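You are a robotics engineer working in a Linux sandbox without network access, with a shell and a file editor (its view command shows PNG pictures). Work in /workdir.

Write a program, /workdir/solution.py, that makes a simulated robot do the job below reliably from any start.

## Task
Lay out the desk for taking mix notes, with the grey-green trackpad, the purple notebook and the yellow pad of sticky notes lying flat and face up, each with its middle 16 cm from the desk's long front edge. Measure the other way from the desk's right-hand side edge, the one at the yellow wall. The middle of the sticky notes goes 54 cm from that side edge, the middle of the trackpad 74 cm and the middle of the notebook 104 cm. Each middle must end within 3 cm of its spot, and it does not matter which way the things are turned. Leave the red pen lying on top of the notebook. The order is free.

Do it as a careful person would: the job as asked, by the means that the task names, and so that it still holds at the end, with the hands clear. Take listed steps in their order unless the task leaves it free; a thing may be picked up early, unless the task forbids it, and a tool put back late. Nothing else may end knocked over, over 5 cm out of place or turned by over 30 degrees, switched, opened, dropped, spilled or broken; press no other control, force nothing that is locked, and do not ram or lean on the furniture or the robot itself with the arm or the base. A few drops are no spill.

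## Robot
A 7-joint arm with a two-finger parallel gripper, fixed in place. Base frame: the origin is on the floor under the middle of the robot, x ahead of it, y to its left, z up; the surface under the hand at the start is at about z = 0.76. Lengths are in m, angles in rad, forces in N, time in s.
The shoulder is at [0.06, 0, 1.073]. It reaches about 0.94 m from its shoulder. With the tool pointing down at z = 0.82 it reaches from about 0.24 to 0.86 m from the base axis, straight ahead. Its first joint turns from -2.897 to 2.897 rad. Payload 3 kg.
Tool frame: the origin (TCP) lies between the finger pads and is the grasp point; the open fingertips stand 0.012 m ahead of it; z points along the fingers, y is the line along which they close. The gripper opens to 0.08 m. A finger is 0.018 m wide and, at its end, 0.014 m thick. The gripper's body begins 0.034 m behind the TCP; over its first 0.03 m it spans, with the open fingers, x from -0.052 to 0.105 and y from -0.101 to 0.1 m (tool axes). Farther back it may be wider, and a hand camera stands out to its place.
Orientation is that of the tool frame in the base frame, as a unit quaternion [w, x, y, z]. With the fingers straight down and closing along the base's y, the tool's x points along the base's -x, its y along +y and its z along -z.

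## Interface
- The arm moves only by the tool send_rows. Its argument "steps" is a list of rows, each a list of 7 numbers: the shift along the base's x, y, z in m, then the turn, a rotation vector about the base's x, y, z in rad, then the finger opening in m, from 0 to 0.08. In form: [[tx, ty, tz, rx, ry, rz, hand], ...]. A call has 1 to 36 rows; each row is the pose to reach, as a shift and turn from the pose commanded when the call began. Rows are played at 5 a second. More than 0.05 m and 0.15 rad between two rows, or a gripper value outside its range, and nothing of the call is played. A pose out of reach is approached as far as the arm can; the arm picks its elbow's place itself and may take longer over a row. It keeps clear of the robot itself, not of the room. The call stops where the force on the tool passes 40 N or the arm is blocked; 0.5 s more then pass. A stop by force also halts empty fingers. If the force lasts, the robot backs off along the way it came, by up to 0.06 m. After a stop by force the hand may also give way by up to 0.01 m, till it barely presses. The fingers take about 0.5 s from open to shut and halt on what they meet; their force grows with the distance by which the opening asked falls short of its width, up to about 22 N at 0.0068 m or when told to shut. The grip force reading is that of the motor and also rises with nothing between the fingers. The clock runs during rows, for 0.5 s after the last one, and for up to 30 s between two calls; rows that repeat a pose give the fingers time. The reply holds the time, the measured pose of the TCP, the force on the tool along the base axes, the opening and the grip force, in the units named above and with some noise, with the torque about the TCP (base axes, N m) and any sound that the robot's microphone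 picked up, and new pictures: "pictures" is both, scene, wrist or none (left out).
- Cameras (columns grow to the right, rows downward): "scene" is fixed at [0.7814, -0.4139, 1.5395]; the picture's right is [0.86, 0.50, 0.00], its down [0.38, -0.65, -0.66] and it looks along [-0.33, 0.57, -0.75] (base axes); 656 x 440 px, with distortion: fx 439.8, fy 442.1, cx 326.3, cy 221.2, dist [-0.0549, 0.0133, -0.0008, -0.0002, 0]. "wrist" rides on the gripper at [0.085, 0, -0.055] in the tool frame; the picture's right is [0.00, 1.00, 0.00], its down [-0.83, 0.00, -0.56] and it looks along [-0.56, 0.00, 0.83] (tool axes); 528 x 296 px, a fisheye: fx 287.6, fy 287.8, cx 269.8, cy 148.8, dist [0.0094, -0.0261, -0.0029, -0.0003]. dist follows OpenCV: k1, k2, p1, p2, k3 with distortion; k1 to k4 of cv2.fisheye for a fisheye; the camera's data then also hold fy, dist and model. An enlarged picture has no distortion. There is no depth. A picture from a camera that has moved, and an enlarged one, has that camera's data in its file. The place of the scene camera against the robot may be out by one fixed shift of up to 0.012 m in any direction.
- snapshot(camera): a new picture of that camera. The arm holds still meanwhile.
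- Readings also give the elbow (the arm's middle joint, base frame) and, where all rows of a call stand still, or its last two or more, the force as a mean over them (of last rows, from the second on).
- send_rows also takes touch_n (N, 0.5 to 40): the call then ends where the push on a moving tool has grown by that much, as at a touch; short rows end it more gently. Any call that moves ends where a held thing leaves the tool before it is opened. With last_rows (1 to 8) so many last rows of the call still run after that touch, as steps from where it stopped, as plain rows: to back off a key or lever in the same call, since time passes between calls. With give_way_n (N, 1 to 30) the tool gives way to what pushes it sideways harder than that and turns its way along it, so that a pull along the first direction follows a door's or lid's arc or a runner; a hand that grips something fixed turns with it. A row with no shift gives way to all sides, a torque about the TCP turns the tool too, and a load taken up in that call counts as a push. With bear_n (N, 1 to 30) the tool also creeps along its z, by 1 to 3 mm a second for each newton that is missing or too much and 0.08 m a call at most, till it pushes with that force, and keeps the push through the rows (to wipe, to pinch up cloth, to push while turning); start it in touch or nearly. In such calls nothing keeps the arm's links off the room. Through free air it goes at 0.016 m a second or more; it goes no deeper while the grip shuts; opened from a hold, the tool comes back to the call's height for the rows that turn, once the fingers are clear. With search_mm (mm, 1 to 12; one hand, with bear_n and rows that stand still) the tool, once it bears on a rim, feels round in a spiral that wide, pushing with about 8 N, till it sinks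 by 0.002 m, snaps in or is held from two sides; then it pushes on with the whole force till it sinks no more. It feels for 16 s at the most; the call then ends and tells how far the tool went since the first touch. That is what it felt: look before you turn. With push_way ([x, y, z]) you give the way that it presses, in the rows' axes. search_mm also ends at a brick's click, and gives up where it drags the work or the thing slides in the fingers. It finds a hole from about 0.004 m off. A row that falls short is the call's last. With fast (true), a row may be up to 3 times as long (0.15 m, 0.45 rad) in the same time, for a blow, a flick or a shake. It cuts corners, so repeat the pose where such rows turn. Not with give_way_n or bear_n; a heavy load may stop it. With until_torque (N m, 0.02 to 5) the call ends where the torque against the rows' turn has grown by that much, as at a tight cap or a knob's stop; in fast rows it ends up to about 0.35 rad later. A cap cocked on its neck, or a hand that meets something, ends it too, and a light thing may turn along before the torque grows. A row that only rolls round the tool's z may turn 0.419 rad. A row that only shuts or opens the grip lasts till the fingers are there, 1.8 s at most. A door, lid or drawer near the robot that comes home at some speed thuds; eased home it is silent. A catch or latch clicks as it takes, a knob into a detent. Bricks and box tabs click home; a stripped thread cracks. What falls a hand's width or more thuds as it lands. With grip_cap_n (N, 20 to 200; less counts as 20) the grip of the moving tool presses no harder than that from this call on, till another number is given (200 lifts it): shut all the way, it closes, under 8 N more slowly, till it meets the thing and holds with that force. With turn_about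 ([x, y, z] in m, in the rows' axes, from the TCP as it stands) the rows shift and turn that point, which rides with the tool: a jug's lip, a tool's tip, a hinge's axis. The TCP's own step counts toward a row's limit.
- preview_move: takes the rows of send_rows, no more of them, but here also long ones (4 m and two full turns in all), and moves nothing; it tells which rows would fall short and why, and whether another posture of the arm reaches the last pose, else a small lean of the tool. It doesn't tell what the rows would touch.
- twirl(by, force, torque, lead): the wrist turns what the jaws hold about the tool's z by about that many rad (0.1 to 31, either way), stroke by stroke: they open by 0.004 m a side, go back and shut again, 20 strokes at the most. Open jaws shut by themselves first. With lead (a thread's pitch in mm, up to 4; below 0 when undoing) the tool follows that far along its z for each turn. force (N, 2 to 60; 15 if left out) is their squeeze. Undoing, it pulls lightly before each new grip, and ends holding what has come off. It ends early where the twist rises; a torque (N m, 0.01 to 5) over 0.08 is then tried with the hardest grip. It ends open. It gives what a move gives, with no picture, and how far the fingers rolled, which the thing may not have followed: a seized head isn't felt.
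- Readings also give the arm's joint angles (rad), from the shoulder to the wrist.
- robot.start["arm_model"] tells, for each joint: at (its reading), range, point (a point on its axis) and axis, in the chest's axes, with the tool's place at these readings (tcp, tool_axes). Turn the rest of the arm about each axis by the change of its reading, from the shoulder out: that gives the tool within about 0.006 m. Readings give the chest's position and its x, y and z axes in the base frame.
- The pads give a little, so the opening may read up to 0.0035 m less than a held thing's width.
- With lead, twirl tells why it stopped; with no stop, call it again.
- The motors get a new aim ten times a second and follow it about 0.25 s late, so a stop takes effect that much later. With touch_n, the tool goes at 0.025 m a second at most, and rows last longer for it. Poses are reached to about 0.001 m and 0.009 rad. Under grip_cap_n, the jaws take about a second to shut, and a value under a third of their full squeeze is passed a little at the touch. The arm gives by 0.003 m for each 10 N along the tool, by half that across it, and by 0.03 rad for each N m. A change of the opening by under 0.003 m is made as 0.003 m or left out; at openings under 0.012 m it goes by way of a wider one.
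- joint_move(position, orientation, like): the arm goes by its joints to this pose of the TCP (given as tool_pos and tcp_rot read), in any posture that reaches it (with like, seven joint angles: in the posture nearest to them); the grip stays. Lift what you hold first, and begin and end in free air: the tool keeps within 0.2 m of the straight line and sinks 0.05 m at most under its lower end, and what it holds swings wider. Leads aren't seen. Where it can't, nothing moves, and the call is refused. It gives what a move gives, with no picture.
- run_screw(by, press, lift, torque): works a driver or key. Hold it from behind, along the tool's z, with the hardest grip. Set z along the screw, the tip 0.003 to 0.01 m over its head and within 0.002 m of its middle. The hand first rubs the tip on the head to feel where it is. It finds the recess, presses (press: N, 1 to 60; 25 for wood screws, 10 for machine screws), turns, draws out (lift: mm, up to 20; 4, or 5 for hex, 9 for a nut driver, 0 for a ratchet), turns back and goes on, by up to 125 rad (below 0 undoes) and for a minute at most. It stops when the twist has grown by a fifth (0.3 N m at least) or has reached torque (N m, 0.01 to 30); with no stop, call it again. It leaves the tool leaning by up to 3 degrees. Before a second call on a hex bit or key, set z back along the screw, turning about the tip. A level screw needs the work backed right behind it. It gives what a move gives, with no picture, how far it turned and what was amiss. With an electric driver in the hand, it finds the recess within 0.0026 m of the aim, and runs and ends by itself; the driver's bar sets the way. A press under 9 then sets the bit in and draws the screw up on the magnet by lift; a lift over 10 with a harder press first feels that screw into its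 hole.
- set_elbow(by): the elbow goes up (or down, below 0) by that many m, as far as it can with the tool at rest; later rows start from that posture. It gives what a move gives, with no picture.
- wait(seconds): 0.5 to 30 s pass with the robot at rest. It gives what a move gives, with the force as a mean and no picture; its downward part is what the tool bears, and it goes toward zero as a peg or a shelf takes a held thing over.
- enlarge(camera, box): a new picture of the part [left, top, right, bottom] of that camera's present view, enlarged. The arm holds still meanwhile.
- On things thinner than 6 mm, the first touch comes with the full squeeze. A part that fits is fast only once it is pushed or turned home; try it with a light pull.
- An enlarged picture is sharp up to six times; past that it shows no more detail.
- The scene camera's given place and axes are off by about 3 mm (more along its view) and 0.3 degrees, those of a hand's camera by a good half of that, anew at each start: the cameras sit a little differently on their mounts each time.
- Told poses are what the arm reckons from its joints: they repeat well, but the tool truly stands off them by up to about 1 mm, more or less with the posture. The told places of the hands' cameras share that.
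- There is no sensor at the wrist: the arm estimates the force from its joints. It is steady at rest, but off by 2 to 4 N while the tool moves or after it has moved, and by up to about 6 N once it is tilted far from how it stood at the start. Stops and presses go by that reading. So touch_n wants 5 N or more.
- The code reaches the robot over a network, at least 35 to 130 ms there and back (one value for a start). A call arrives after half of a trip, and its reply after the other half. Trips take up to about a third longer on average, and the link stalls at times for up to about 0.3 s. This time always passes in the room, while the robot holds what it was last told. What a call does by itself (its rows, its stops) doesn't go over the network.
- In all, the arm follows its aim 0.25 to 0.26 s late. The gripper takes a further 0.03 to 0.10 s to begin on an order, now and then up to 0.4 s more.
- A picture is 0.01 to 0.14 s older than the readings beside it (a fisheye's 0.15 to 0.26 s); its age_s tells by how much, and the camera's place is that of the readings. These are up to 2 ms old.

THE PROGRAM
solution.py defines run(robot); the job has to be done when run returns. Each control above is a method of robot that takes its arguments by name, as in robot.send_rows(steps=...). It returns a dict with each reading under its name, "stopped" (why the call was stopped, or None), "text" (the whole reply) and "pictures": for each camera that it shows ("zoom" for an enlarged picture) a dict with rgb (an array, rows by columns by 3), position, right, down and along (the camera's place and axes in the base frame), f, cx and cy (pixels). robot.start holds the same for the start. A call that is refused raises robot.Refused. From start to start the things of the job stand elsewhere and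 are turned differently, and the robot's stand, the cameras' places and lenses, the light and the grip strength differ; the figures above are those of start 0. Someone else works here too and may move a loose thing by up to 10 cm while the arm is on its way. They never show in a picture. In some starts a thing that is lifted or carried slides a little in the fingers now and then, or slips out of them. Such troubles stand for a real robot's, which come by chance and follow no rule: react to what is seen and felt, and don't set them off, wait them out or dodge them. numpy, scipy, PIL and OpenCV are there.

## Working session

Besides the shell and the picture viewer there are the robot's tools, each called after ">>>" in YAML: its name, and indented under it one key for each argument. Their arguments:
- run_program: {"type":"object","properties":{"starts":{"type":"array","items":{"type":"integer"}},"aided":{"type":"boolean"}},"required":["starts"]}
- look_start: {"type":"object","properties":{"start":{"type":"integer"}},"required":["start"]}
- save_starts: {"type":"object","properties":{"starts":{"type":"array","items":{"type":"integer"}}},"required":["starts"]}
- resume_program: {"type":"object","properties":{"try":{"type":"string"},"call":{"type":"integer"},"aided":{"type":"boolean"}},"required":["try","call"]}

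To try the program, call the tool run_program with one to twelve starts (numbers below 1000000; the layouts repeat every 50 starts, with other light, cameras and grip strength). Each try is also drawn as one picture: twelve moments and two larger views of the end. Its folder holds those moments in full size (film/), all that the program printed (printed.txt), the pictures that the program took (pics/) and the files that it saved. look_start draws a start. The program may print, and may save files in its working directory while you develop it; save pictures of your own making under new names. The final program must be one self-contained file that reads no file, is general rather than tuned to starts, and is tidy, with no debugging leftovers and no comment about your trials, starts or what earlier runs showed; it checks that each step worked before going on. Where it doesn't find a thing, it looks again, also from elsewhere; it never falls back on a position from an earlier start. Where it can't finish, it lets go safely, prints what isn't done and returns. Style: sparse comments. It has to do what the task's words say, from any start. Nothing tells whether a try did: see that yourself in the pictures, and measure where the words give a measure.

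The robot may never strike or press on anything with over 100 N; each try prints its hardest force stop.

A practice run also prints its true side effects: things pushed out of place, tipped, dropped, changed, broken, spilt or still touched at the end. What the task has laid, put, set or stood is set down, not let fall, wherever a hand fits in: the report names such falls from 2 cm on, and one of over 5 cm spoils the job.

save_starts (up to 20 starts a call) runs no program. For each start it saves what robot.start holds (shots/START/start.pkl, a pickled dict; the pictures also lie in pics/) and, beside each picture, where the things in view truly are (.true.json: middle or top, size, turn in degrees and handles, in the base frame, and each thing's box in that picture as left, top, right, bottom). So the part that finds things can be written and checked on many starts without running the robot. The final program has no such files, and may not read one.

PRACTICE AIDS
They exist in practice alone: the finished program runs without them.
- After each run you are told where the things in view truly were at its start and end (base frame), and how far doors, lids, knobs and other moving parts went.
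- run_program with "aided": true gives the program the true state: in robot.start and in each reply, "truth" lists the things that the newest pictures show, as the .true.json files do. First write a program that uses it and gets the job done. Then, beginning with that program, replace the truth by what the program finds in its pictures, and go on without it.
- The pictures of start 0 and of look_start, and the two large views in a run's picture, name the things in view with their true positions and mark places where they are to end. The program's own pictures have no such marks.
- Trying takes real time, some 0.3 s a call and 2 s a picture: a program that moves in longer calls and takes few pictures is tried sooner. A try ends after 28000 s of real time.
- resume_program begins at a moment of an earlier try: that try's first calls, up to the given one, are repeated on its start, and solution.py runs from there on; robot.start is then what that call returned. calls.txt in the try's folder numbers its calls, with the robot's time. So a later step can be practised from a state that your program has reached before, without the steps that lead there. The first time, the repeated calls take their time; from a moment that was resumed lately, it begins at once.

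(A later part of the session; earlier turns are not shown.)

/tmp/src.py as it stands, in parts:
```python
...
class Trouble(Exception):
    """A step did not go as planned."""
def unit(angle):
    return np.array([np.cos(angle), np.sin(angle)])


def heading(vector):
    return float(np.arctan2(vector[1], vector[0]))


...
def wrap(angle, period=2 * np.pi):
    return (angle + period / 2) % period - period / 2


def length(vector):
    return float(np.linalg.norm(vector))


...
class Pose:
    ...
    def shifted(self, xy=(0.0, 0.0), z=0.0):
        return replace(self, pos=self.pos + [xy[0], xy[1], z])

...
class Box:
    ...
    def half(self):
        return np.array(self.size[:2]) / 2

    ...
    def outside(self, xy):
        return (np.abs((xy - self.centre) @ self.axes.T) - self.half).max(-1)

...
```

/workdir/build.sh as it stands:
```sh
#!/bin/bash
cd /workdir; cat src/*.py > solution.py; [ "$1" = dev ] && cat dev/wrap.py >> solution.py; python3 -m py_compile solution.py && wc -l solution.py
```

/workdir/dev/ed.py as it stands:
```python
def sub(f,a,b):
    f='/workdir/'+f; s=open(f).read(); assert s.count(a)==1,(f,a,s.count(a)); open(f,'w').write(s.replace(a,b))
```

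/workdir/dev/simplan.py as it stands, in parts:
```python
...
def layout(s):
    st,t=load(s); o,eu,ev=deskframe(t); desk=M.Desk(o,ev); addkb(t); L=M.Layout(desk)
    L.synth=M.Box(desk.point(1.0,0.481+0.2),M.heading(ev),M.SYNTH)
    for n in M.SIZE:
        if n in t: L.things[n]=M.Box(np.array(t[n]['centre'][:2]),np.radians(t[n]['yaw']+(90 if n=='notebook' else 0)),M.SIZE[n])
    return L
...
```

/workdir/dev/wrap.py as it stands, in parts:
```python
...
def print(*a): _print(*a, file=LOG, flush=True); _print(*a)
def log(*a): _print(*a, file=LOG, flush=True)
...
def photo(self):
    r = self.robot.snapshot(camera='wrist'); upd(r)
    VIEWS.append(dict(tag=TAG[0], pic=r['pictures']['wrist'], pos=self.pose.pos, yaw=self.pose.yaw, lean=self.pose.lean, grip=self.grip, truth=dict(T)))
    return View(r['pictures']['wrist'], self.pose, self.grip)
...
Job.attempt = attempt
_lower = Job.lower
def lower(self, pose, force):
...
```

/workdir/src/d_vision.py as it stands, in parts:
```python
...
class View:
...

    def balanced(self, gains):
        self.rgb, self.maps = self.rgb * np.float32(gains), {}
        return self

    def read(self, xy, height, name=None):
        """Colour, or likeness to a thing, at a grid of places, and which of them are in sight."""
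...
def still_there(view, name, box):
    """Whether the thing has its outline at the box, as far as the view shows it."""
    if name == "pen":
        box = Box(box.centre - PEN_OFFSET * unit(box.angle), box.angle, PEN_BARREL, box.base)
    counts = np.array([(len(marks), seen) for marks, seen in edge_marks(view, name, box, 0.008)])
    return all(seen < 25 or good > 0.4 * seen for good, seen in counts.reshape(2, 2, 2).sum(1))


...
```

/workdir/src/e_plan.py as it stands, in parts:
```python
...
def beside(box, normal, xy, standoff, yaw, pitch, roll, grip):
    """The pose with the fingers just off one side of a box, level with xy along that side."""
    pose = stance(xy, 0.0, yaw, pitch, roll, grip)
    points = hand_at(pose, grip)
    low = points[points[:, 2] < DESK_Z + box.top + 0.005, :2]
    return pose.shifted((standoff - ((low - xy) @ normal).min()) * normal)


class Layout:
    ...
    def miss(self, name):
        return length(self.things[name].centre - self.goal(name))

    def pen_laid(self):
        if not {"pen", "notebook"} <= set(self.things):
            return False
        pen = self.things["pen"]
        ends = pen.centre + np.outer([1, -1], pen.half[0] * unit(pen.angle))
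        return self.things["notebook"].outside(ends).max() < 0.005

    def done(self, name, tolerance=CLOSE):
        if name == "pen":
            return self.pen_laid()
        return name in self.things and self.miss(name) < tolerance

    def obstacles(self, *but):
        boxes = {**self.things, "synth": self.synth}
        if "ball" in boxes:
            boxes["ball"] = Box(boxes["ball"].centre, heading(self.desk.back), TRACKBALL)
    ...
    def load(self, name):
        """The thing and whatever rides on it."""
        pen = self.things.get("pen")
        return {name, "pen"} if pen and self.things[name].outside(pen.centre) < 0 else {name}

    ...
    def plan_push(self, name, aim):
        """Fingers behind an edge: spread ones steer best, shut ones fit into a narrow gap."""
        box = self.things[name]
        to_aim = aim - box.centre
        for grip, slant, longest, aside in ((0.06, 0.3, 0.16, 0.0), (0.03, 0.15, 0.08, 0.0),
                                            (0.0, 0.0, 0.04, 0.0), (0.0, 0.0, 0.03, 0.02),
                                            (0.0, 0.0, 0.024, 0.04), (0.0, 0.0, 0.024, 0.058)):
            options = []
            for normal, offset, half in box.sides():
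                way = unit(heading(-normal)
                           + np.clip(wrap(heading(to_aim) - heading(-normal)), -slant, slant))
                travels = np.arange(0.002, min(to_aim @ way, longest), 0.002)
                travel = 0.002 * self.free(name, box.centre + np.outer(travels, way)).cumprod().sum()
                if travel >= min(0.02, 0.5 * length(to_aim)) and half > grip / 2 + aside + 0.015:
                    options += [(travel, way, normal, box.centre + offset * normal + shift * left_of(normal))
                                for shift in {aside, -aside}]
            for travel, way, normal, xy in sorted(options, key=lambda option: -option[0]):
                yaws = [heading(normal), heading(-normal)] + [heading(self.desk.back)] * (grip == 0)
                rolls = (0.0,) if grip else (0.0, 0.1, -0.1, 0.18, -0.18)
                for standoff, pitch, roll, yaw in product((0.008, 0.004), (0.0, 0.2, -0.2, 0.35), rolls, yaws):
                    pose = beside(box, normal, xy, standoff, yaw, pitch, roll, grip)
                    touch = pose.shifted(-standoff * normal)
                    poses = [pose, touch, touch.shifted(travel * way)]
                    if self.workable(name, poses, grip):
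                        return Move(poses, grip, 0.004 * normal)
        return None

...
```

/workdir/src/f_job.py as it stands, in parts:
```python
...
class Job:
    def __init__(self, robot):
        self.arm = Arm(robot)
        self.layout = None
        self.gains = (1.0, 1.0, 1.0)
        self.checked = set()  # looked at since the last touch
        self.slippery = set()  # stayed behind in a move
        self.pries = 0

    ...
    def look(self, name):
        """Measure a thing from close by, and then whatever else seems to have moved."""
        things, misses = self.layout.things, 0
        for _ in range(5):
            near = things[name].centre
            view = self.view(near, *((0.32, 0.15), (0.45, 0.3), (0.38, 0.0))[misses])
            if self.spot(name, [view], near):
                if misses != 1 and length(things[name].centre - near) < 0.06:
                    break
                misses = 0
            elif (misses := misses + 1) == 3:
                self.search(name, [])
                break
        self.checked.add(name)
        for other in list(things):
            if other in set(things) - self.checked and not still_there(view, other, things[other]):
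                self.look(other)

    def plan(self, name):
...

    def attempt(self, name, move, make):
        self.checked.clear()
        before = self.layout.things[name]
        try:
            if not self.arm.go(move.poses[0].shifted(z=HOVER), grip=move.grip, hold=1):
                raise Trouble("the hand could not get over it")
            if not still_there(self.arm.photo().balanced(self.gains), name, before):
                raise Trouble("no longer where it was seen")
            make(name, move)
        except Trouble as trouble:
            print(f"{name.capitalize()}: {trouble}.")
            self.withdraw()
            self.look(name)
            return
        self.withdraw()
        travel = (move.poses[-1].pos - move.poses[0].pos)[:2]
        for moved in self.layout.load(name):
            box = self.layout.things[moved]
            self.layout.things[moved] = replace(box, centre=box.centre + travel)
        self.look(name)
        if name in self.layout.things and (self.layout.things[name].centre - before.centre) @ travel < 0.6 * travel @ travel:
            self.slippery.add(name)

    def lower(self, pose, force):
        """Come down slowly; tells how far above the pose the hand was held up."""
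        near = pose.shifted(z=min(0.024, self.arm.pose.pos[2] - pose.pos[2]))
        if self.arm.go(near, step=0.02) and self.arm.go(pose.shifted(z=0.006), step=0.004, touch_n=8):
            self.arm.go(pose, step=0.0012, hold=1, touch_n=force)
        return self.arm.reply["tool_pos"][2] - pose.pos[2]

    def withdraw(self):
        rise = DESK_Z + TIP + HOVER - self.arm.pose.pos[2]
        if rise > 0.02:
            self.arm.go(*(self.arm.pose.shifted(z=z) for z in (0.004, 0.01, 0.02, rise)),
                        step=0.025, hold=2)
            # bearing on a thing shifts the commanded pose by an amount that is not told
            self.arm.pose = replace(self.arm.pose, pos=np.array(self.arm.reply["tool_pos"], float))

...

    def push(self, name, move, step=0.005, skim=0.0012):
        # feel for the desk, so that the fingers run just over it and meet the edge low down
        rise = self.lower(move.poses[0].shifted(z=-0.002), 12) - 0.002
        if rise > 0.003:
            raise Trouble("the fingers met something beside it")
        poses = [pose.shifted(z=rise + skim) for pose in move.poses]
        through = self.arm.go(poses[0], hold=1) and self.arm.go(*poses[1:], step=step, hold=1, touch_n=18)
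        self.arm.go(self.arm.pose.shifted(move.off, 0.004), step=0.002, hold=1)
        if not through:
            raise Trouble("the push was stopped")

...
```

```bash
cd /workdir/dev && python3 - <<'E'
from ed import sub
sub('src/d_vision.py','''    def balanced(self, gains):''','''    def overlooks(self, box):
        return length(self.eye[:2] - box.centre) < 1.35 * (self.eye[2] - DESK_Z)

    def balanced(self, gains):''')
sub('src/f_job.py','''            if other in set(things) - self.checked and not still_there(view, other, things[other]):
                self.look(other)
''','''            if (other in set(things) - self.checked and view.overlooks(things[other])
                    and not still_there(view, other, things[other])):
                self.look(other)
''')
sub('src/f_job.py','''        self.slippery = set()  # stayed behind in a move
''','''        self.cleared = set()  # seemed to have moved, but had not
        self.slippery = set()  # stayed behind in a move
''')
s=open('/workdir/src/f_job.py').read()
a=s.index('    def attempt('); b=s.index('    def lower(')
s=s[:a]+'''    def approach(self, name, move):
        """Go over the move's start; False if things no longer lie as it was planned for."""
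        if not self.arm.go(move.poses[0].shifted(z=HOVER), grip=move.grip, hold=1):
            raise Trouble("the hand could not get over it")
        view, things = self.arm.photo().balanced(self.gains), self.layout.things
        moved = {other: box for other, box in things.items()
                 if other in ORDER and other not in self.cleared
                 and (other == name or view.overlooks(box)) and not still_there(view, other, box)}
        for other, box in moved.items():
            self.look(other)
            if other in things and length(things[other].centre - box.centre) < 0.004:
                self.cleared.add(other)
        if not moved:
            self.cleared.clear()
        return not moved

    def attempt(self, name, move, make):
        things = self.layout.things
        start, travel = things[name].centre, (move.poses[-1].pos - move.poses[0].pos)[:2]
        self.checked.clear()
        try:
            if not self.approach(name, move):
                return
            make(name, move)
        except Trouble as trouble:
            print(f"{name.capitalize()}: {trouble}.")
            travel = np.zeros(2)
        self.withdraw()
        for moved in self.layout.load(name):
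            things[moved] = replace(things[moved], centre=things[moved].centre + travel)
        self.look(name)
        if name in things and (things[name].centre - start) @ travel < 0.6 * travel @ travel:
            self.slippery.add(name)

'''+s[b:]
open('/workdir/src/f_job.py','w').write(s)
sub('src/f_job.py','skim=0.0012','skim=0.0008')
sub('src/e_plan.py','''                yaws = [heading(normal), heading(-normal)] + [heading(self.desk.back)] * (grip == 0)
                rolls = (0.0,) if grip else (0.0, 0.1, -0.1, 0.18, -0.18)
                for standoff, pitch, roll, yaw in product((0.008, 0.004), (0.0, 0.2, -0.2, 0.35), rolls, yaws):
                    pose = beside(box, normal, xy, standoff, yaw, pitch, roll, grip)
''','''                yaws = [heading(normal), heading(-normal)] + [heading(self.desk.back)] * (grip == 0)
                rolls = (0.0,) if grip else (0.0, 0.1, -0.1, 0.18, -0.18)
                # with the tips trailing, the fingers' flat backs meet the edge and do not climb it
                leans = (0.2, 0.1, 0.35, 0.0, -0.2)
                for standoff, lean, roll, yaw in product((0.008, 0.004), leans, rolls, yaws):
                    pitch = lean * np.sign(unit(yaw) @ normal)
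                    pose = beside(box, normal, xy, standoff, yaw, pitch, roll, grip)
''')
sub('src/e_plan.py','''    def pen_laid(self):
        if not {"pen", "notebook"} <= set(self.things):
            return False
        pen = self.things["pen"]
        ends = pen.centre + np.outer([1, -1], pen.half[0] * unit(pen.angle))
        return self.things["notebook"].outside(ends).max() < 0.005

    def done(self, name, tolerance=CLOSE):
        if name == "pen":
            return self.pen_laid()
        return name in self.things and self.miss(name) < tolerance
''','''    def done(self, name, tolerance=CLOSE):
        if name not in self.things:
            return False
        if name != "pen":
            return self.miss(name) < tolerance
        return ("notebook" in self.things
                and length(self.things["pen"].centre - self.things["notebook"].centre) < 0.022 + tolerance)
''')
sub('dev/wrap.py',"_lower = Job.lower","""_approach = Job.approach
def approach(self, name, move):
    ok = _approach(self, name, move)
    if not ok: log('MOVED?', name, 'cleared', self.cleared)
    return ok
Job.approach = approach
_lower = Job.lower""")
E
python3 simplan.py > /tmp/sim.txt; grep -c . /tmp/sim.txt; grep LEFT /tmp/sim.txt; grep -o "push tra[^;]*" /tmp/sim.txt | grep -o "g[0-9] l[0-9.]*" | sort | uniq -c; cd ..; ./build.sh dev
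```

```text
35
     22 g0 l0.35
     69 g6 l0.20
     22 g6 l0.35
1098 solution.py
```

>>> run_program:
  starts: [3,7,12,13,14,15]
  aided: true

```text
start 3: the program ran to its end; ended at 236 s after 135 calls; force stops 0; side effects: none; picture: runs/021_start3/film.png
truly, at the start (base frame, m): trackpad middle [0.788, 0.165, 0.765], turned -90.0 degrees; desk front top [0.52, 0.42, 0.76], turned -90.0 degrees; notebook middle [0.561, 0.658, 0.766], turned -90.0 degrees; pen middle [0.528, 0.386, 0.765], turned -120.0 degrees; sticky notes middle [0.61, -0.08, 0.765], turned -90.0 degrees; main click button middle [0.707, 0.033, 0.776], slid to -0.0 (shut 0.0, open 0.001); menu click button middle [0.71, -0.029, 0.776], slid to -0.0 (shut 0.0, open 0.001); trackball ball middle [0.753, 0.005, 0.795], turned -90.0 degrees; trackball middle [0.748, 0.002, 0.776], turned -88.0 degrees; keypad enter key middle [0.738, 0.262, 0.767], slid to -0.0 (shut 0.0, open 0.001); trackpad click plate middle [0.786, 0.165, 0.768], slid to -0.0 (shut 0.0, open 0.001); keypad full-stop key middle [0.738, 0.281, 0.767], slid to -0.0 (shut 0.0, open 0.001); keypad tab key middle [0.756, 0.263, 0.767], slid to -0.0 (shut 0.0, open 0.001); keypad three key middle [0.756, 0.281, 0.767], slid to -0.0 (shut 0.0, open 0.001); keypad zero key middle [0.738, 0.308, 0.767], slid to -0.0 (shut 0.0, open 0.001); keypad equals key middle [0.775, 0.263, 0.768], slid to -0.0 (shut 0.0, open 0.001)
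truly, at the end (base frame, m): trackpad middle [0.523, 0.171, 0.765], turned -111.0 degrees; desk front top [0.52, 0.42, 0.76], turned -90.0 degrees; notebook middle [0.52, 0.471, 0.766], turned -90.0 degrees; pen middle [0.524, 0.467, 0.778], turned -179.0 degrees; sticky notes middle [0.517, -0.028, 0.765], turned -90.0 degrees; menu click button middle [0.71, -0.029, 0.776], slid to -0.0 (shut 0.0, open 0.001); main click button middle [0.707, 0.033, 0.776], slid to -0.0 (shut 0.0, open 0.001); trackpad click plate middle [0.522, 0.172, 0.768], slid to -0.0 (shut 0.0, open 0.001); trackball ball middle [0.753, 0.005, 0.795], turned -90.0 degrees; trackball middle [0.748, 0.002, 0.776], turned -88.0 degrees; cassette middle [0.44, -0.28, 0.766], turned -83.0 degrees; cassette middle [0.56, -0.29, 0.766], turned -102.0 degrees; backup drive middle [0.7, -0.325, 0.765], turned -82.0 degrees; treble b key middle [0.893, 0.115, 0.817], turned to -0.0 degrees (shut 0.0, open 3.0); highest c key middle [0.902, 0.094, 0.817], turned to -0.0 degrees (shut 0.0, open 3.0); treble a key middle [0.892, 0.139, 0.817], turned to -0.0 degrees (shut 0.0, open 3.0)
truly, parts that move: main click button slides from 0 (shut) to 1 (open) mm: -0 at the start, -0 to -0 on the way, -0 at the end; menu click button slides from 0 (shut) to 1 (open) mm: -0 at the start, -0 to -0 on the way, -0 at the end; keypad enter key slides from 0 (shut) to 1 (open) mm: -0 at the start, -0 to -0 on the way, -0 at the end; trackpad click plate slides from 0 (shut) to 1 (open) mm: -0 at the start, -0 to -0 on the way, -0 at the end; keypad full-stop key slides from 0 (shut) to 1 (open) mm: -0 at the start, -0 to -0 on the way, -0 at the end; keypad tab key slides from 0 (shut) to 1 (open) mm: -0 at the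 start, -0 to -0 on the way, -0 at the end; keypad three key slides from 0 (shut) to 1 (open) mm: -0 at the start, -0 to -0 on the way, -0 at the end; keypad zero key slides from 0 (shut) to 1 (open) mm: -0 at the start, -0 to -0 on the way, -0 at the end
The desk is laid out.

start 7: the program ran to its end; ended at 239 s after 139 calls; force stops 1, the hardest at 40 N; side effects: none; picture: runs/021_start7/film.png
truly, at the start (base frame, m): trackpad middle [0.738, 0.065, 0.765], turned -90.0 degrees; desk front top [0.47, 0.32, 0.76], turned -90.0 degrees; notebook middle [0.548, 0.564, 0.766], turned -90.0 degrees; pen middle [0.493, 0.303, 0.765], turned 51.0 degrees; sticky notes middle [0.553, -0.131, 0.765], turned -166.0 degrees; main click button middle [0.657, -0.067, 0.776], slid to -0.0 (shut 0.0, open 0.001); keypad enter key middle [0.688, 0.162, 0.767], slid to -0.0 (shut 0.0, open 0.001); keypad full-stop key middle [0.688, 0.181, 0.767], slid to -0.0 (shut 0.0, open 0.001); keypad tab key middle [0.706, 0.163, 0.767], slid to -0.0 (shut 0.0, open 0.001); keypad zero key middle [0.688, 0.208, 0.767], slid to -0.0 (shut 0.0, open 0.001); keypad three key middle [0.706, 0.181, 0.767], slid to -0.0 (shut 0.0, open 0.001); trackpad click plate middle [0.736, 0.065, 0.768], slid to -0.0 (shut 0.0, open 0.001); keypad two key middle [0.706, 0.199, 0.767], slid to -0.0 (shut 0.0, open 0.001); keypad equals key middle [0.725, 0.163, 0.768], slid to -0.0 (shut 0.0, open 0.001); trackball ball middle [0.703, -0.095, 0.795], turned -90.0 degrees; right arrow key middle [0.687, 0.24, 0.767], slid to -0.0 (shut 0.0, open 0.001)
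truly, at the end (base frame, m): trackpad middle [0.472, 0.075, 0.765], turned -112.0 degrees; desk front top [0.47, 0.32, 0.76], turned -90.0 degrees; notebook middle [0.469, 0.381, 0.766], turned -90.0 degrees; pen middle [0.471, 0.372, 0.778], turned 1.0 degrees; sticky notes middle [0.466, -0.123, 0.765], turned -166.0 degrees; menu click button middle [0.661, -0.13, 0.776], slid to -0.0 (shut 0.0, open 0.001); main click button middle [0.659, -0.069, 0.776], slid to -0.0 (shut 0.0, open 0.001); trackpad click plate middle [0.47, 0.076, 0.768], slid to -0.0 (shut 0.0, open 0.001); trackball ball middle [0.705, -0.097, 0.795], turned -92.0 degrees; trackball middle [0.7, -0.1, 0.776], turned -89.0 degrees; cassette middle [0.39, -0.38, 0.766], turned -83.0 degrees; cassette middle [0.51, -0.39, 0.766], turned -102.0 degrees; backup drive middle [0.65, -0.425, 0.765], turned -82.0 degrees; treble b key middle [0.843, 0.015, 0.817], turned to -0.0 degrees (shut 0.0, open 3.0); highest c key middle [0.852, -0.006, 0.817], turned to -0.0 degrees (shut 0.0, open 3.0); keypad enter key middle [0.684, 0.185, 0.767], slid to -0.0 (shut 0.0, open 0.001)
truly, parts that move: main click button slides from 0 (shut) to 1 (open) mm: -0 at the start, -0 to -0 on the way, -0 at the end; keypad enter key slides from 0 (shut) to 1 (open) mm: -0 at the start, -0 to -0 on the way, -0 at the end; keypad full-stop key slides from 0 (shut) to 1 (open) mm: -0 at the start, -0 to -0 on the way, -0 at the end; keypad tab key slides from 0 (shut) to 1 (open) mm: -0 at the start, -0 to -0 on the way, -0 at the end; keypad zero key slides from 0 (shut) to 1 (open) mm: -0 at the start, -0 to -0 on the way, -0 at the end; keypad three key slides from 0 (shut) to 1 (open) mm: -0 at the start, -0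 to -0 on the way, -0 at the end; trackpad click plate slides from 0 (shut) to 1 (open) mm: -0 at the start, -0 to -0 on the way, -0 at the end; keypad two key slides from 0 (shut) to 1 (open) mm: -0 at the start, -0 to -0 on the way, -0 at the end
Trackpad: the push was stopped.
The desk is laid out.

start 12: the program ran to its end; ended at 204 s after 116 calls; force stops 0; side effects: none; picture: runs/021_start12/film.png
truly, at the start (base frame, m): trackpad middle [0.638, -0.405, 0.765], turned -135.0 degrees; desk front top [0.629, -0.035, 0.76], turned -135.0 degrees; notebook middle [0.687, -0.074, 0.766], turned -135.0 degrees; pen middle [0.626, -0.169, 0.765], turned -37.0 degrees; sticky notes middle [0.339, -0.453, 0.765], turned -135.0 degrees
truly, at the end (base frame, m): trackpad middle [0.459, -0.223, 0.765], turned -155.0 degrees; desk front top [0.629, -0.035, 0.76], turned -135.0 degrees; notebook middle [0.665, 0.004, 0.766], turned -135.0 degrees; pen middle [0.66, 0.002, 0.778], turned -44.0 degrees; sticky notes middle [0.315, -0.353, 0.765], turned -135.0 degrees; menu click button middle [0.446, -0.487, 0.776], slid to -0.0 (shut 0.0, open 0.001); main click button middle [0.487, -0.441, 0.776], slid to -0.0 (shut 0.0, open 0.001); trackpad click plate middle [0.458, -0.221, 0.768], slid to -0.0 (shut 0.0, open 0.001); trackball ball middle [0.501, -0.493, 0.795], turned -135.0 degrees; trackball middle [0.495, -0.492, 0.776], turned -133.0 degrees; cassette middle [0.156, -0.566, 0.766], turned -147.0 degrees; cassette middle [0.078, -0.474, 0.766], turned -128.0 degrees; backup drive middle [0.23, -0.689, 0.765], turned -127.0 degrees; treble b key middle [0.677, -0.515, 0.817], turned to -0.0 degrees (shut 0.0, open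 3.0); highest c key middle [0.669, -0.536, 0.817], turned to -0.0 degrees (shut 0.0, open 3.0); treble a key middle [0.694, -0.497, 0.817], turned to -0.0 degrees (shut 0.0, open 3.0)
truly, parts that move: copy button slides from 0 (shut) to 2 (open) mm: -0 at the start, -0 to -0 on the way, -0 at the end; cassette lid turns from 0 (shut) to 100 (open) degrees: 0.3 at the start, 0.3 to 0.3 on the way, 0.3 at the end; tape rewind key slides from 0 (shut) to 3 (open) mm: -0 at the start, -0 to -0 on the way, -0 at the end; menu click button slides from 0 (shut) to 1 (open) mm: -0 at the start, -0 to -0 on the way, -0 at the end; treble e key turns from 0 (shut) to 3 (open) degrees: -0 at the start, -0 to -0 on the way, -0 at the end; treble d key turns from 0 (shut) to 3 (open) degrees: -0 at the start, -0 to -0 on the way, -0 at the end; treble f key turns from 0 (shut) to 3 (open) degrees: -0 at the start, -0 to -0 on the way, -0 at the end; treble c key turns from 0 (shut) to 3 (open) degrees: -0 at the start, -0 to -0 on the way, -0 at the end
The desk is laid out.

start 13: the program ran to its end; ended at 191 s after 102 calls; force stops 0; side effects: none; picture: runs/021_start13/film.png
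truly, at the start (base frame, m): trackpad middle [0.591, 0.179, 0.765], turned -90.0 degrees; desk front top [0.47, 0.32, 0.76], turned -90.0 degrees; notebook middle [0.415, 0.728, 0.766], turned -90.0 degrees; pen middle [0.473, 0.048, 0.765], turned -126.0 degrees; sticky notes middle [0.538, -0.079, 0.765], turned 48.0 degrees; trackpad click plate middle [0.589, 0.179, 0.768], slid to -0.0 (shut 0.0, open 0.001); second alt key middle [0.686, 0.351, 0.767], slid to -0.0 (shut 0.0, open 0.001); space bar middle [0.685, 0.426, 0.767], slid to -0.0 (shut 0.0, open 0.001); menu key middle [0.686, 0.328, 0.767], slid to -0.0 (shut 0.0, open 0.001); second control key middle [0.686, 0.303, 0.767], slid to -0.0 (shut 0.0, open 0.001); comma key middle [0.703, 0.386, 0.767], slid to -0.0 (shut 0.0, open 0.001); letter m key middle [0.703, 0.404, 0.767], slid to -0.0 (shut 0.0, open 0.001); full-stop key middle [0.704, 0.367, 0.767], slid to -0.0 (shut 0.0, open 0.001); letter n key middle [0.703, 0.422, 0.767], slid to -0.0 (shut 0.0, open 0.001); slash key middle [0.704, 0.349, 0.767], slid to -0.0 (shut 0.0, open 0.001); left arrow key middle [0.687, 0.276, 0.767], slid to -0.0 (shut 0.0, open 0.001)
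truly, at the end (base frame, m): trackpad middle [0.463, 0.073, 0.765], turned -91.0 degrees; desk front top [0.47, 0.32, 0.76], turned -90.0 degrees; notebook middle [0.468, 0.382, 0.766], turned -90.0 degrees; pen middle [0.471, 0.379, 0.778], turned -179.0 degrees; sticky notes middle [0.467, -0.128, 0.765], turned 48.0 degrees; menu click button middle [0.66, -0.129, 0.776], slid to -0.0 (shut 0.0, open 0.001); main click button middle [0.657, -0.067, 0.776], slid to -0.0 (shut 0.0, open 0.001); trackpad click plate middle [0.461, 0.073, 0.768], slid to -0.0 (shut 0.0, open 0.001); trackball ball middle [0.703, -0.095, 0.795], turned -90.0 degrees; trackball middle [0.698, -0.098, 0.776], turned -88.0 degrees; cassette middle [0.51, -0.39, 0.766], turned -102.0 degrees; cassette middle [0.39, -0.38, 0.766], turned -83.0 degrees; backup drive middle [0.65, -0.425, 0.765], turned -82.0 degrees; keypad enter key middle [0.688, 0.162, 0.767], slid to -0.0 (shut 0.0, open 0.001); treble b key middle [0.843, 0.015, 0.817], turned to -0.0 degrees (shut 0.0, open 3.0); highest c key middle [0.852, -0.006, 0.817], turned to -0.0 degrees (shut 0.0, open 3.0)
truly, parts that move: trackpad click plate slides from 0 (shut) to 1 (open) mm: -0 at the start, -0 to -0 on the way, -0 at the end; second alt key slides from 0 (shut) to 1 (open) mm: -0 at the start, -0 to -0 on the way, -0 at the end; space bar slides from 0 (shut) to 1 (open) mm: -0 at the start, -0 to -0 on the way, -0 at the end; menu key slides from 0 (shut) to 1 (open) mm: -0 at the start, -0 to -0 on the way, -0 at the end; second control key slides from 0 (shut) to 1 (open) mm: -0 at the start, -0 to -0 on the way, -0 at the end; comma key slides from 0 (shut) to 1 (open) mm: -0 at the start, -0 to -0 on the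 way, -0 at the end; letter m key slides from 0 (shut) to 1 (open) mm: -0 at the start, -0 to -0 on the way, -0 at the end; full-stop key slides from 0 (shut) to 1 (open) mm: -0 at the start, -0 to -0 on the way, -0 at the end
Trackpad: the push was stopped.
The desk is laid out.

start 14: the program ran to its end; ended at 229 s after 132 calls; force stops 0; side effects: none; picture: runs/021_start14/film.png
truly, at the start (base frame, m): trackpad middle [0.619, 0.209, 0.765], turned -90.0 degrees; desk front top [0.52, 0.37, 0.76], turned -90.0 degrees; notebook middle [0.469, 0.568, 0.766], turned -90.0 degrees; pen middle [0.461, 0.233, 0.765], turned 129.0 degrees; sticky notes middle [0.446, -0.126, 0.765], turned 42.0 degrees; trackpad click plate middle [0.617, 0.209, 0.768], slid to -0.0 (shut 0.0, open 0.001); second control key middle [0.736, 0.353, 0.767], slid to -0.0 (shut 0.0, open 0.001); menu key middle [0.736, 0.378, 0.767], slid to -0.0 (shut 0.0, open 0.001); left arrow key middle [0.737, 0.326, 0.767], slid to -0.0 (shut 0.0, open 0.001); second alt key middle [0.736, 0.401, 0.767], slid to -0.0 (shut 0.0, open 0.001); down arrow key middle [0.737, 0.308, 0.767], slid to -0.0 (shut 0.0, open 0.001); right arrow key middle [0.737, 0.29, 0.767], slid to -0.0 (shut 0.0, open 0.001); keypad zero key middle [0.738, 0.258, 0.767], slid to -0.0 (shut 0.0, open 0.001); second shift key middle [0.754, 0.365, 0.767], slid to -0.0 (shut 0.0, open 0.001); space bar middle [0.735, 0.476, 0.767], slid to -0.0 (shut 0.0, open 0.001); slash key middle [0.754, 0.399, 0.767], slid to -0.0 (shut 0.0, open 0.001)
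truly, at the end (base frame, m): trackpad middle [0.514, 0.121, 0.765], turned -91.0 degrees; desk front top [0.52, 0.37, 0.76], turned -90.0 degrees; notebook middle [0.522, 0.422, 0.766], turned -90.0 degrees; pen middle [0.524, 0.418, 0.779], turned -180.0 degrees; sticky notes middle [0.524, -0.075, 0.765], turned 42.0 degrees; menu click button middle [0.71, -0.079, 0.776], slid to -0.0 (shut 0.0, open 0.001); main click button middle [0.707, -0.017, 0.776], slid to -0.0 (shut 0.0, open 0.001); trackpad click plate middle [0.512, 0.121, 0.768], slid to -0.0 (shut 0.0, open 0.001); trackball ball middle [0.753, -0.045, 0.795], turned -90.0 degrees; trackball middle [0.748, -0.048, 0.776], turned -88.0 degrees; cassette middle [0.56, -0.34, 0.766], turned -102.0 degrees; cassette middle [0.44, -0.33, 0.766], turned -83.0 degrees; backup drive middle [0.7, -0.375, 0.765], turned -82.0 degrees; keypad enter key middle [0.738, 0.212, 0.767], slid to -0.0 (shut 0.0, open 0.001); treble b key middle [0.893, 0.065, 0.817], turned to -0.0 degrees (shut 0.0, open 3.0); highest c key middle [0.902, 0.044, 0.817], turned to -0.0 degrees (shut 0.0, open 3.0)
truly, parts that move: trackpad click plate slides from 0 (shut) to 1 (open) mm: -0 at the start, -0 to -0 on the way, -0 at the end; second control key slides from 0 (shut) to 1 (open) mm: -0 at the start, -0 to -0 on the way, -0 at the end; menu key slides from 0 (shut) to 1 (open) mm: -0 at the start, -0 to -0 on the way, -0 at the end; left arrow key slides from 0 (shut) to 1 (open) mm: -0 at the start, -0 to -0 on the way, -0 at the end; second alt key slides from 0 (shut) to 1 (open) mm: -0 at the start, -0 to -0 on the way, -0 at the end; down arrow key slides from 0 (shut) to 1 (open) mm: -0 at the start, -0 to -0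 on the way, -0 at the end; right arrow key slides from 0 (shut) to 1 (open) mm: -0 at the start, -0 to -0 on the way, -0 at the end; keypad zero key slides from 0 (shut) to 1 (open) mm: -0 at the start, -0 to -0 on the way, -0 at the end
Pen: it was not caught.
Trackpad: the push was stopped.
Trackpad: the push was stopped.
The desk is laid out.

start 15: the program ran to its end; ended at 182 s after 103 calls; force stops 0; side effects: none; picture: runs/021_start15/film.png
truly, at the start (base frame, m): trackpad middle [0.557, 0.217, 0.765], turned -90.0 degrees; desk front top [0.47, 0.37, 0.76], turned -90.0 degrees; notebook middle [0.466, 0.634, 0.766], turned -90.0 degrees; pen middle [0.403, 0.158, 0.765], turned 124.0 degrees; sticky notes middle [0.548, -0.05, 0.765], turned 86.0 degrees
truly, at the end (base frame, m): trackpad middle [0.472, 0.114, 0.765], turned -92.0 degrees; desk front top [0.47, 0.37, 0.76], turned -90.0 degrees; notebook middle [0.47, 0.421, 0.766], turned -90.0 degrees; pen middle [0.467, 0.415, 0.779], turned -180.0 degrees; sticky notes middle [0.47, -0.08, 0.765], turned 86.0 degrees; menu click button middle [0.66, -0.079, 0.776], slid to -0.0 (shut 0.0, open 0.001); main click button middle [0.657, -0.017, 0.776], slid to -0.0 (shut 0.0, open 0.001); trackpad click plate middle [0.47, 0.114, 0.768], slid to -0.0 (shut 0.0, open 0.001); trackball ball middle [0.703, -0.045, 0.795], turned -90.0 degrees; trackball middle [0.698, -0.048, 0.776], turned -88.0 degrees; cassette middle [0.39, -0.33, 0.766], turned -83.0 degrees; cassette middle [0.51, -0.34, 0.766], turned -102.0 degrees; backup drive middle [0.65, -0.375, 0.765], turned -82.0 degrees; keypad enter key middle [0.688, 0.212, 0.767], slid to -0.0 (shut 0.0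, open 0.001); treble b key middle [0.843, 0.065, 0.817], turned to -0.0 degrees (shut 0.0, open 3.0); highest c key middle [0.852, 0.044, 0.817], turned to -0.0 degrees (shut 0.0, open 3.0)
truly, parts that move: cassette lid turns from 0 (shut) to 100 (open) degrees: 0.3 at the start, 0.3 to 0.3 on the way, 0.3 at the end; tape rewind key slides from 0 (shut) to 3 (open) mm: -0 at the start, -0 to -0 on the way, -0 at the end; copy button slides from 0 (shut) to 2 (open) mm: -0 at the start, -0 to -0 on the way, -0 at the end; treble e key turns from 0 (shut) to 3 (open) degrees: -0 at the start, -0 to -0 on the way, -0 at the end; treble d key turns from 0 (shut) to 3 (open) degrees: -0 at the start, -0 to -0 on the way, -0 at the end; treble f key turns from 0 (shut) to 3 (open) degrees: -0 at the start, -0 to -0 on the way, -0 at the end; treble c key turns from 0 (shut) to 3 (open) degrees: -0 at the start, -0 to -0 on the way, -0 at the end; alto b key turns from 0 (shut) to 3 (open) degrees: -0 at the start, -0 to -0 on the way, -0 at the end
Pen: it was not caught.
The desk is laid out.
```

```bash
cd /workdir && python3 dev/brief.py
```

```text
== 021_start3 dr:no ca:pe dr:no dr:st pr:tr pu:tr pu:tr pu:tr pu:tr {'no': 0.83, 'tr': 0.81, 'st': 1.18, 'pe': 1.25, 'ke': 0.73, 'ba': 1.03} kb [('1.029 0.423', '1')] [('1.056 0.424', '-1')]
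      The desk is laid out.
== 021_start7 dr:no ca:pe dr:no dr:st pr:tr pu:tr pu:tr pu:tr pu:tr {'no': 0.88, 'tr': 0.69, 'st': 1.21, 'pe': 1.14, 'ke': 0.74, 'ba': 1.05} kb [('1.024 0.42 ', '1')] [('1.043 0.424', '-0')]
      !! hover trackpad t 200.5 z 0.0021 stopped in row 6: the force on the tool passed its limit at 40 N (the readings are from after the stop); the comman
      !! hover trackpad t 205.0 z 0.0029 stopped in row 15: the force on the tool changed by as much as was asked; the commanded pose now lies on the row's 
      Trackpad: the push was stopped.
      The desk is laid out.
== 021_start12 dr:no ca:pe dr:st pr:tr pu:tr pu:tr pu:tr {'no': 0.81, 'tr': 0.79, 'st': 1.12, 'pe': 1.16, 'ke': 0.84, 'ba': 1.06} kb [('1.03 0.42', '1')] [('1.059 0.421', '-1')]
      desk [-0.18  -0.629] [ 0.709 -0.705] err [array([-1.,  6.]), array([-1.,  5.])] synth 0.479 views 5
      The desk is laid out.
== 021_start13 dr:no ca:pe dr:st pu:tr pu:tr pu:tr {'no': 0.73, 'tr': 0.66, 'st': 1.17, 'pe': 1.18, 'ke': 0.84, 'ba': 1.06} kb [('1.027 0.422', '1')] [('1.027 0.422', '1')]
      !! hover trackpad t 152.2 z 0.0018 stopped in row 17: the force on the tool changed by as much as was asked; the commanded pose now lies on the row's 
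      Trackpad: the push was stopped.
      The desk is laid out.
== 021_start14 dr:no ca:pe ca:pe dr:st pu:tr pu:tr pu:tr pu:tr {'no': 0.93, 'tr': 0.41, 'st': 1.22, 'pe': 1.26, 'ke': 0.81, 'ba': 1.05} kb [('1.031 0.423', '1')] [('1.031 0.423', '1')]
      Pen: it was not caught.
      !! hover trackpad t 167.2 z 0.0025 stopped in row 5: the force on the tool changed by as much as was asked; the commanded pose now lies on the row's l
      Trackpad: the push was stopped.
      !! hover trackpad t 190.6 z 0.0015 stopped in row 11: the force on the tool changed by as much as was asked; the commanded pose now lies on the row's 
      Trackpad: the push was stopped.
      The desk is laid out.
== 021_start15 dr:no ca:pe ca:pe dr:st pu:tr pu:tr {'no': 0.97, 'tr': 0.58, 'st': 1.21, 'pe': 1.0, 'ke': 0.75, 'ba': 1.09} kb [('1.031 0.42 ', '1')] [('1.029 0.42 ', '1')]
      Pen: it was not caught.
      The desk is laid out.
```

```bash
cd /workdir && for s in 7 13 14; do echo == $s; grep -B2 -A2 '!!' runs/021_start$s/log.txt | sed 's/the force on the tool//; s/the commanded pose now lies on the row.s line, as far along as the tool got//; s/(the readings.*one//' | cut -c1-130; done; grep -B4 " 200.5 s" runs/021_start7/calls.txt; for s in 14 15; do grep -B3 -A2 "not caught" runs/021_start$s/log.txt | cut -c1-110; done; grep "spot trackpad" runs/021_start14/log.txt | cut -c1-70
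```

```text
== 7
  spot trackpad v28 [0.782 0.206] -21 s0.74 err [-2. -1.] -0
push trackpad t192 [0.872 0.24 ]-3->[0.817 0.2  ] g0.06 lean0.20 yaw1.21
   !! hover trackpad t 200.5 z 0.0021 stopped in row 6:  passed its limit at 40 N   [1.9, -0.7, 0.0] []
   lower 3.4 F[1.9, -0.7, 0.0] w0.0596
   !! hover trackpad t 205.0 z 0.0029 stopped in row 15:  changed by as much as was asked;   [1.6, 0.6, -0.2] []
Trackpad: the push was stopped.
  spot trackpad v30 [0.729 0.175] -21 s0.76 err [-4. -2.] 1
== 13
push trackpad t138 [0.921 0.143]-3->[0.828 0.16 ] g0.06 lean0.20 yaw1.57
   lower 2.4 F[-0.6, 1.0, 5.1] w0.0601
   !! hover trackpad t 152.2 z 0.0018 stopped in row 17:  changed by as much as was asked;   [2.6, -0.2, 1.2] []
Trackpad: the push was stopped.
  spot trackpad v22 [0.76  0.151] -1 s0.70 err [-2.  0.] 0
== 14
push trackpad t155 [0.904 0.144]-3->[0.83  0.159] g0.06 lean0.20 yaw1.58
   lower 2.8 F[-1.0, -0.8, 5.5] w0.0598
   !! hover trackpad t 167.2 z 0.0025 stopped in row 5:  changed by as much as was asked;   [-0.3, 0.4, 1.2] []
Trackpad: the push was stopped.
  spot trackpad v28 [0.797 0.144] -0 s0.41 err [-1. -2.] -0
--
push trackpad t178 [0.893 0.145]-3->[0.829 0.16 ] g0.06 lean0.20 yaw1.57
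   lower 2.5 F[-1.9, 0.5, 7.6] w0.0601
   !! hover trackpad t 190.6 z 0.0015 stopped in row 11:  changed by as much as was asked;   [0.5, 0.1, -0.5] []
Trackpad: the push was stopped.
  spot trackpad v31 [0.757 0.149] -1 s0.45 err [-3. -2.] 0
110 196.0 s send_rows
111 196.2 s snapshot
112 197.3 s send_rows
113 198.9 s send_rows
114 200.5 s send_rows
  spot ball v11 [0.573 0.39 ] 6 s1.14 
carry pen t55 [0.85  0.099]-6->[1.037 0.163] g0.036 lean0.00 yaw-0.89
   lower -0.2 F[-0.2, 0.1, -0.3] w0.0356
Pen: it was not caught.
  spot pen v13 [0.79  0.046] 46 s1.29 err [-1. -1.] 2
  spot pen v14 [0.791 0.045] 46 s1.26 err [ 0. -1.] 2
  spot pen v11 [0.777 0.089] 35 s1.32 err [-3. -2.] 0
carry pen t54 [0.777 0.089]-6->[1.036 0.161] g0.036 lean0.00 yaw2.18
   lower 0.1 F[-0.7, 0.9, 0.3] w0.0364
Pen: it was not caught.
  spot pen v13 [0.722 0.06 ] 36 s1.07 err [-3. -0.] 0
  spot pen v14 [0.718 0.062] 34 s1.00 err [-7.  1.] -2
  spot trackpad v4 [0.827 0.252] 1 s0.86 err [-1. -6.] 1
  spot trackpad v22 [0.827 0.257] 1 s0.57 err [-1. -2.] 1
  spot trackpad v25 [0.808 0.144] 0 s0.42 err [-2. -1.] 0
  spot trackpad v28 [0.797 0.144] -0 s0.41 err [-1. -2.] -0
  spot trackpad v31 [0.757 0.149] -1 s0.45 err [-3. -2.] 0
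  spot trackpad v34 [0.739 0.152] -1 s0.54 err [-1. -1.] -0
```

```bash
cd /workdir && for r in 021_start14 021_start15 019_start3; do echo $r; awk '$2>'$( [ $r = 019_start3 ] && echo 46 || echo 54 )' {print; if(++n>10) exit}' runs/$r/calls.txt | tr '\n' ';'; echo; done; python3 - <<'E'
import pickle,numpy as np
for r in('021_start14','021_start15'):
    D=pickle.load(open(f'/workdir/runs/{r}/data.pkl','rb'))['views']
    for i in (11,12,13): print(r,i,D[i]['tag'],D[i]['truth']['pen']['centre'],D[i]['truth']['pen']['yaw'],D[i]['pos'].round(3),round(np.degrees(D[i]['yaw'])))
E
```

```text
021_start14
29 54.6 s send_rows;30 54.8 s snapshot;31 58.1 s send_rows;32 58.2 s snapshot;33 59.4 s send_rows;34 61.0 s send_rows;35 63.0 s send_rows;36 64.5 s send_rows;37 65.9 s send_rows;38 68.1 s send_rows;39 71.9 s send_rows;
021_start15
31 58.7 s send_rows;32 58.8 s snapshot;33 60.0 s send_rows;34 61.6 s send_rows;35 63.6 s send_rows;36 65.0 s send_rows;37 66.4 s send_rows;38 68.6 s send_rows;39 72.8 s send_rows;40 72.9 s snapshot;41 74.5 s send_rows;
019_start3
29 48.4 s send_rows;30 48.5 s snapshot;31 49.7 s send_rows;32 51.3 s send_rows;33 53.3 s send_rows;34 54.7 s send_rows;35 56.1 s send_rows;36 58.3 s send_rows;37 60.5 s send_rows;38 60.6 s snapshot;39 62.1 s send_rows;
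021_start14 11 ball [0.461, 0.233, 0.765] 129.0 [ 0.747 -0.046  0.99 ] -4
021_start14 12 hover pen [0.461, 0.233, 0.765] 129.0 [0.46  0.231 0.854] -51
021_start14 13 pen [0.407, 0.171, 0.766] 134.0 [0.464 0.234 0.99 ] 30
021_start15 11 pen [0.403, 0.158, 0.765] 124.0 [0.406 0.157 0.99 ] 24
021_start15 12 hover pen [0.403, 0.158, 0.765] 124.0 [0.401 0.155 0.854] 124
021_start15 13 pen [0.372, 0.104, 0.766] 125.0 [0.406 0.158 0.99 ] 24
```

```bash
cd /workdir && cat > solution.py <<'E'
import numpy as np, sys
def run(robot):
    sys.stdout=open('log.txt','w')
    def go(tag,rows):
        r=robot.send_rows(steps=rows,pictures='both')
        t=[(t['centre'],t['yaw'],t.get('tilt')) for t in r.get('truth',[]) if t['name']=='pen']
        print(tag,r['clock'],r['tool_pos'],r['grip_width'],r['finger_force'],r['wrist_force'],r['stopped'],t,flush=True)
    go('open',[[0,0,0,0,0,0,0.036]])
    for g in (0.02,0.014,0.0,0.0): go('g%.3f'%g,[[0,0,0,0,0,0,g]])
    for i in range(3): go('up',[[0,0,0.01,0,0,0,0.0]])
    go('down',[[0,0,-0.015,0,0,0,0.0],[0,0,-0.03,0,0,0,0.0]]); go('open',[[0,0,0,0,0,0,0.036]]); go('up',[[0,0,0.04,0,0,0,0.036]])
E
```

```text
(no output)
```

>>> resume_program:
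  try: "021_start14"
  call: 35
  aided: true

```text
start 14: the program ran to its end; ended at 73 s after 11 calls; force stops 0; side effects: none; picture: runs/022_start14/film.png
truly, at the start (base frame, m): trackpad middle [0.619, 0.209, 0.765], turned -90.0 degrees; desk front top [0.52, 0.37, 0.76], turned -90.0 degrees; notebook middle [0.469, 0.568, 0.766], turned -90.0 degrees; pen middle [0.461, 0.233, 0.765], turned 129.0 degrees; sticky notes middle [0.446, -0.126, 0.765], turned 42.0 degrees; trackpad click plate middle [0.617, 0.209, 0.768], slid to -0.0 (shut 0.0, open 0.001); second control key middle [0.736, 0.353, 0.767], slid to -0.0 (shut 0.0, open 0.001); menu key middle [0.736, 0.378, 0.767], slid to -0.0 (shut 0.0, open 0.001); left arrow key middle [0.737, 0.326, 0.767], slid to -0.0 (shut 0.0, open 0.001); second alt key middle [0.736, 0.401, 0.767], slid to -0.0 (shut 0.0, open 0.001); down arrow key middle [0.737, 0.308, 0.767], slid to -0.0 (shut 0.0, open 0.001); right arrow key middle [0.737, 0.29, 0.767], slid to -0.0 (shut 0.0, open 0.001); keypad zero key middle [0.738, 0.258, 0.767], slid to -0.0 (shut 0.0, open 0.001); second shift key middle [0.754, 0.365, 0.767], slid to -0.0 (shut 0.0, open 0.001); space bar middle [0.735, 0.476, 0.767], slid to -0.0 (shut 0.0, open 0.001); slash key middle [0.754, 0.399, 0.767], slid to -0.0 (shut 0.0, open 0.001)
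truly, at the end (base frame, m): trackpad middle [0.619, 0.209, 0.765], turned -90.0 degrees; desk front top [0.52, 0.37, 0.76], turned -90.0 degrees; notebook middle [0.522, 0.422, 0.766], turned -90.0 degrees; pen middle [0.407, 0.171, 0.766], turned 134.0 degrees; sticky notes middle [0.446, -0.126, 0.765], turned 42.0 degrees; trackpad click plate middle [0.617, 0.209, 0.768], slid to -0.0 (shut 0.0, open 0.001); keypad full-stop key middle [0.738, 0.231, 0.767], slid to -0.0 (shut 0.0, open 0.001); keypad enter key middle [0.738, 0.212, 0.767], slid to -0.0 (shut 0.0, open 0.001); keypad zero key middle [0.738, 0.258, 0.767], slid to -0.0 (shut 0.0, open 0.001); right arrow key middle [0.737, 0.29, 0.767], slid to -0.0 (shut 0.0, open 0.001); down arrow key middle [0.737, 0.308, 0.767], slid to -0.0 (shut 0.0, open 0.001); left arrow key middle [0.737, 0.326, 0.767], slid to -0.0 (shut 0.0, open 0.001); keypad three key middle [0.756, 0.231, 0.767], slid to -0.0 (shut 0.0, open 0.001); keypad two key middle [0.756, 0.249, 0.767], slid to -0.0 (shut 0.0, open 0.001); keypad tab key middle [0.756, 0.213, 0.767], slid to -0.0 (shut 0.0, open 0.001); keypad one key middle [0.756, 0.267, 0.767], slid to -0.0 (shut 0.0, open 0.001)
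truly, parts that move: trackpad click plate slides from 0 (shut) to 1 (open) mm: -0 at the start, -0 to -0 on the way, -0 at the end; second control key slides from 0 (shut) to 1 (open) mm: -0 at the start, -0 to -0 on the way, -0 at the end; menu key slides from 0 (shut) to 1 (open) mm: -0 at the start, -0 to -0 on the way, -0 at the end; left arrow key slides from 0 (shut) to 1 (open) mm: -0 at the start, -0 to -0 on the way, -0 at the end; second alt key slides from 0 (shut) to 1 (open) mm: -0 at the start, -0 to -0 on the way, -0 at the end; down arrow key slides from 0 (shut) to 1 (open) mm: -0 at the start, -0 to -0 on the way, -0 at the end; right arrow key slides from 0 (shut) to 1 (open) mm: -0 at the start, -0 to -0 on the way, -0 at the end; keypad zero key slides from 0 (shut) to 1 (open) mm: -0 at the start, -0 to -0 on the way, -0 at the end
```

```bash
cd /workdir && cat runs/022*/log.txt
```

```text
open 63.8 [0.4597, 0.2312, 0.7746] 0.0356 0.1 [-0.3, 0.1, -0.2] None [([0.407, 0.171, 0.766], 134.0, 108)]
g0.020 64.9 [0.4597, 0.2312, 0.7746] 0.0198 0.1 [-0.2, 0.1, -0.3] None [([0.407, 0.171, 0.766], 134.0, 108)]
g0.014 65.7 [0.4597, 0.2312, 0.7746] 0.0137 0.1 [-0.3, 0.1, -0.2] None [([0.407, 0.171, 0.766], 134.0, 108)]
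g0.000 66.7 [0.4597, 0.2311, 0.7746] 0.0 17.2 [-0.3, 0.1, -0.2] None [([0.407, 0.171, 0.766], 134.0, 108)]
g0.000 67.6 [0.4597, 0.2311, 0.7746] 0.0 17.2 [-0.2, 0.1, -0.2] None [([0.407, 0.171, 0.766], 134.0, 108)]
up 68.4 [0.4587, 0.2303, 0.7846] 0.0 17.3 [-0.2, 0.8, 0.3] None [([0.407, 0.171, 0.766], 134.0, 108)]
up 69.2 [0.4588, 0.2303, 0.7946] 0.0 17.0 [0.7, 0.9, -0.6] None [([0.407, 0.171, 0.766], 134.0, 108)]
up 70.1 [0.4596, 0.2306, 0.8047] 0.0 17.8 [0.4, 0.8, 0.4] None [([0.407, 0.171, 0.766], 134.0, 108)]
down 71.1 [0.4593, 0.2304, 0.7751] 0.0 17.0 [-0.9, 0.4, -0.1] None [([0.407, 0.171, 0.766], 134.0, 108)]
open 72.1 [0.4589, 0.2308, 0.7751] 0.036 0.0 [-1.0, 0.3, 0.8] None [([0.407, 0.171, 0.766], 134.0, 108)]
up 73.0 [0.4583, 0.2304, 0.8152] 0.036 0.0 [0.7, 0.0, 0.1] None [([0.407, 0.171, 0.766], 134.0, 108)]
```

```bash
cd /workdir && grep -n "snapshot" runs/021_start14/calls.txt | awk '$2>150 && $2<160' ; cat src/*.py > solution.py && cat >> solution.py <<'E'
import sys
def run(robot):
    sys.stdout=open('log.txt','w'); np.set_printoptions(precision=3,suppress=True)
    robot.start=dict(robot.start); r=robot.snapshot(camera='wrist'); robot.start['pictures']=r['pictures']
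    J=Job(robot); a=J.arm
    def pad():
        for t in robot.snapshot(camera='scene')['truth']+robot.snapshot(camera='wrist')['truth']:
            if t['name']=='trackpad': return Box(np.array(t['centre'][:2]),np.radians(t['yaw']),SIZE['trackpad'])
    sign=1
    for skim,lean,step,grip,aside in [(0.0,0.0,0.005,0.06,0),(0.0004,0.0,0.005,0.06,0),(0.0012,0.0,0.005,0.06,0),(0.0025,0.0,0.005,0.06,0),(0.0004,0.2,0.005,0.06,0),(0.0012,0.2,0.005,0.06,0),(0.0025,0.2,0.005,0.06,0),(0.0012,0.35,0.005,0.06,0),(0.0012,0.2,0.002,0.06,0),(0.0012,0.0,0.002,0.06,0),(0.0012,0.2,0.005,0.03,0.012),(0.0012,-0.12,0.005,0.06,0)]:
      for k in range(2):
        b=pad(); n=unit(b.angle)*np.sign(unit(b.angle)[1])*sign; sign=-sign
        xy=b.centre+0.08*n+np.array([aside,0]); yaw=heading(n*np.sign(n[1])); 
        p=beside(b,n,xy,0.006,yaw,lean*np.sign(n[1]),0,grip)
        a.go(p.shifted(z=0.05),grip=grip)
        rise=J.lower(p.shifted(z=-0.002),12)-0.002
        p=p.shifted(z=rise+skim); a.go(p,hold=1); stops=0; zs=[]
        for i in range(4):
            q=p.shifted(-n*0.016*(i+1))
            while not a.go(q,step=step,touch_n=7) and stops<8: stops+=1
            zs.append(round((a.reply['tool_pos'][2]-p.pos[2])*1000,1))
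        print(skim,lean,step,grip,'dir',round(n[1]),'rise %.1f'%(rise*1000),'stops',stops,'dz',zs,a.reply['wrist_force'],flush=True)
        a.go(a.pose.shifted(0.004*n,0.004),step=0.002); a.go(a.pose.shifted(z=0.06))
E
```

```text
87:87 152.1 s snapshot
89:89 155.2 s snapshot
91:91 159.6 s snapshot
```

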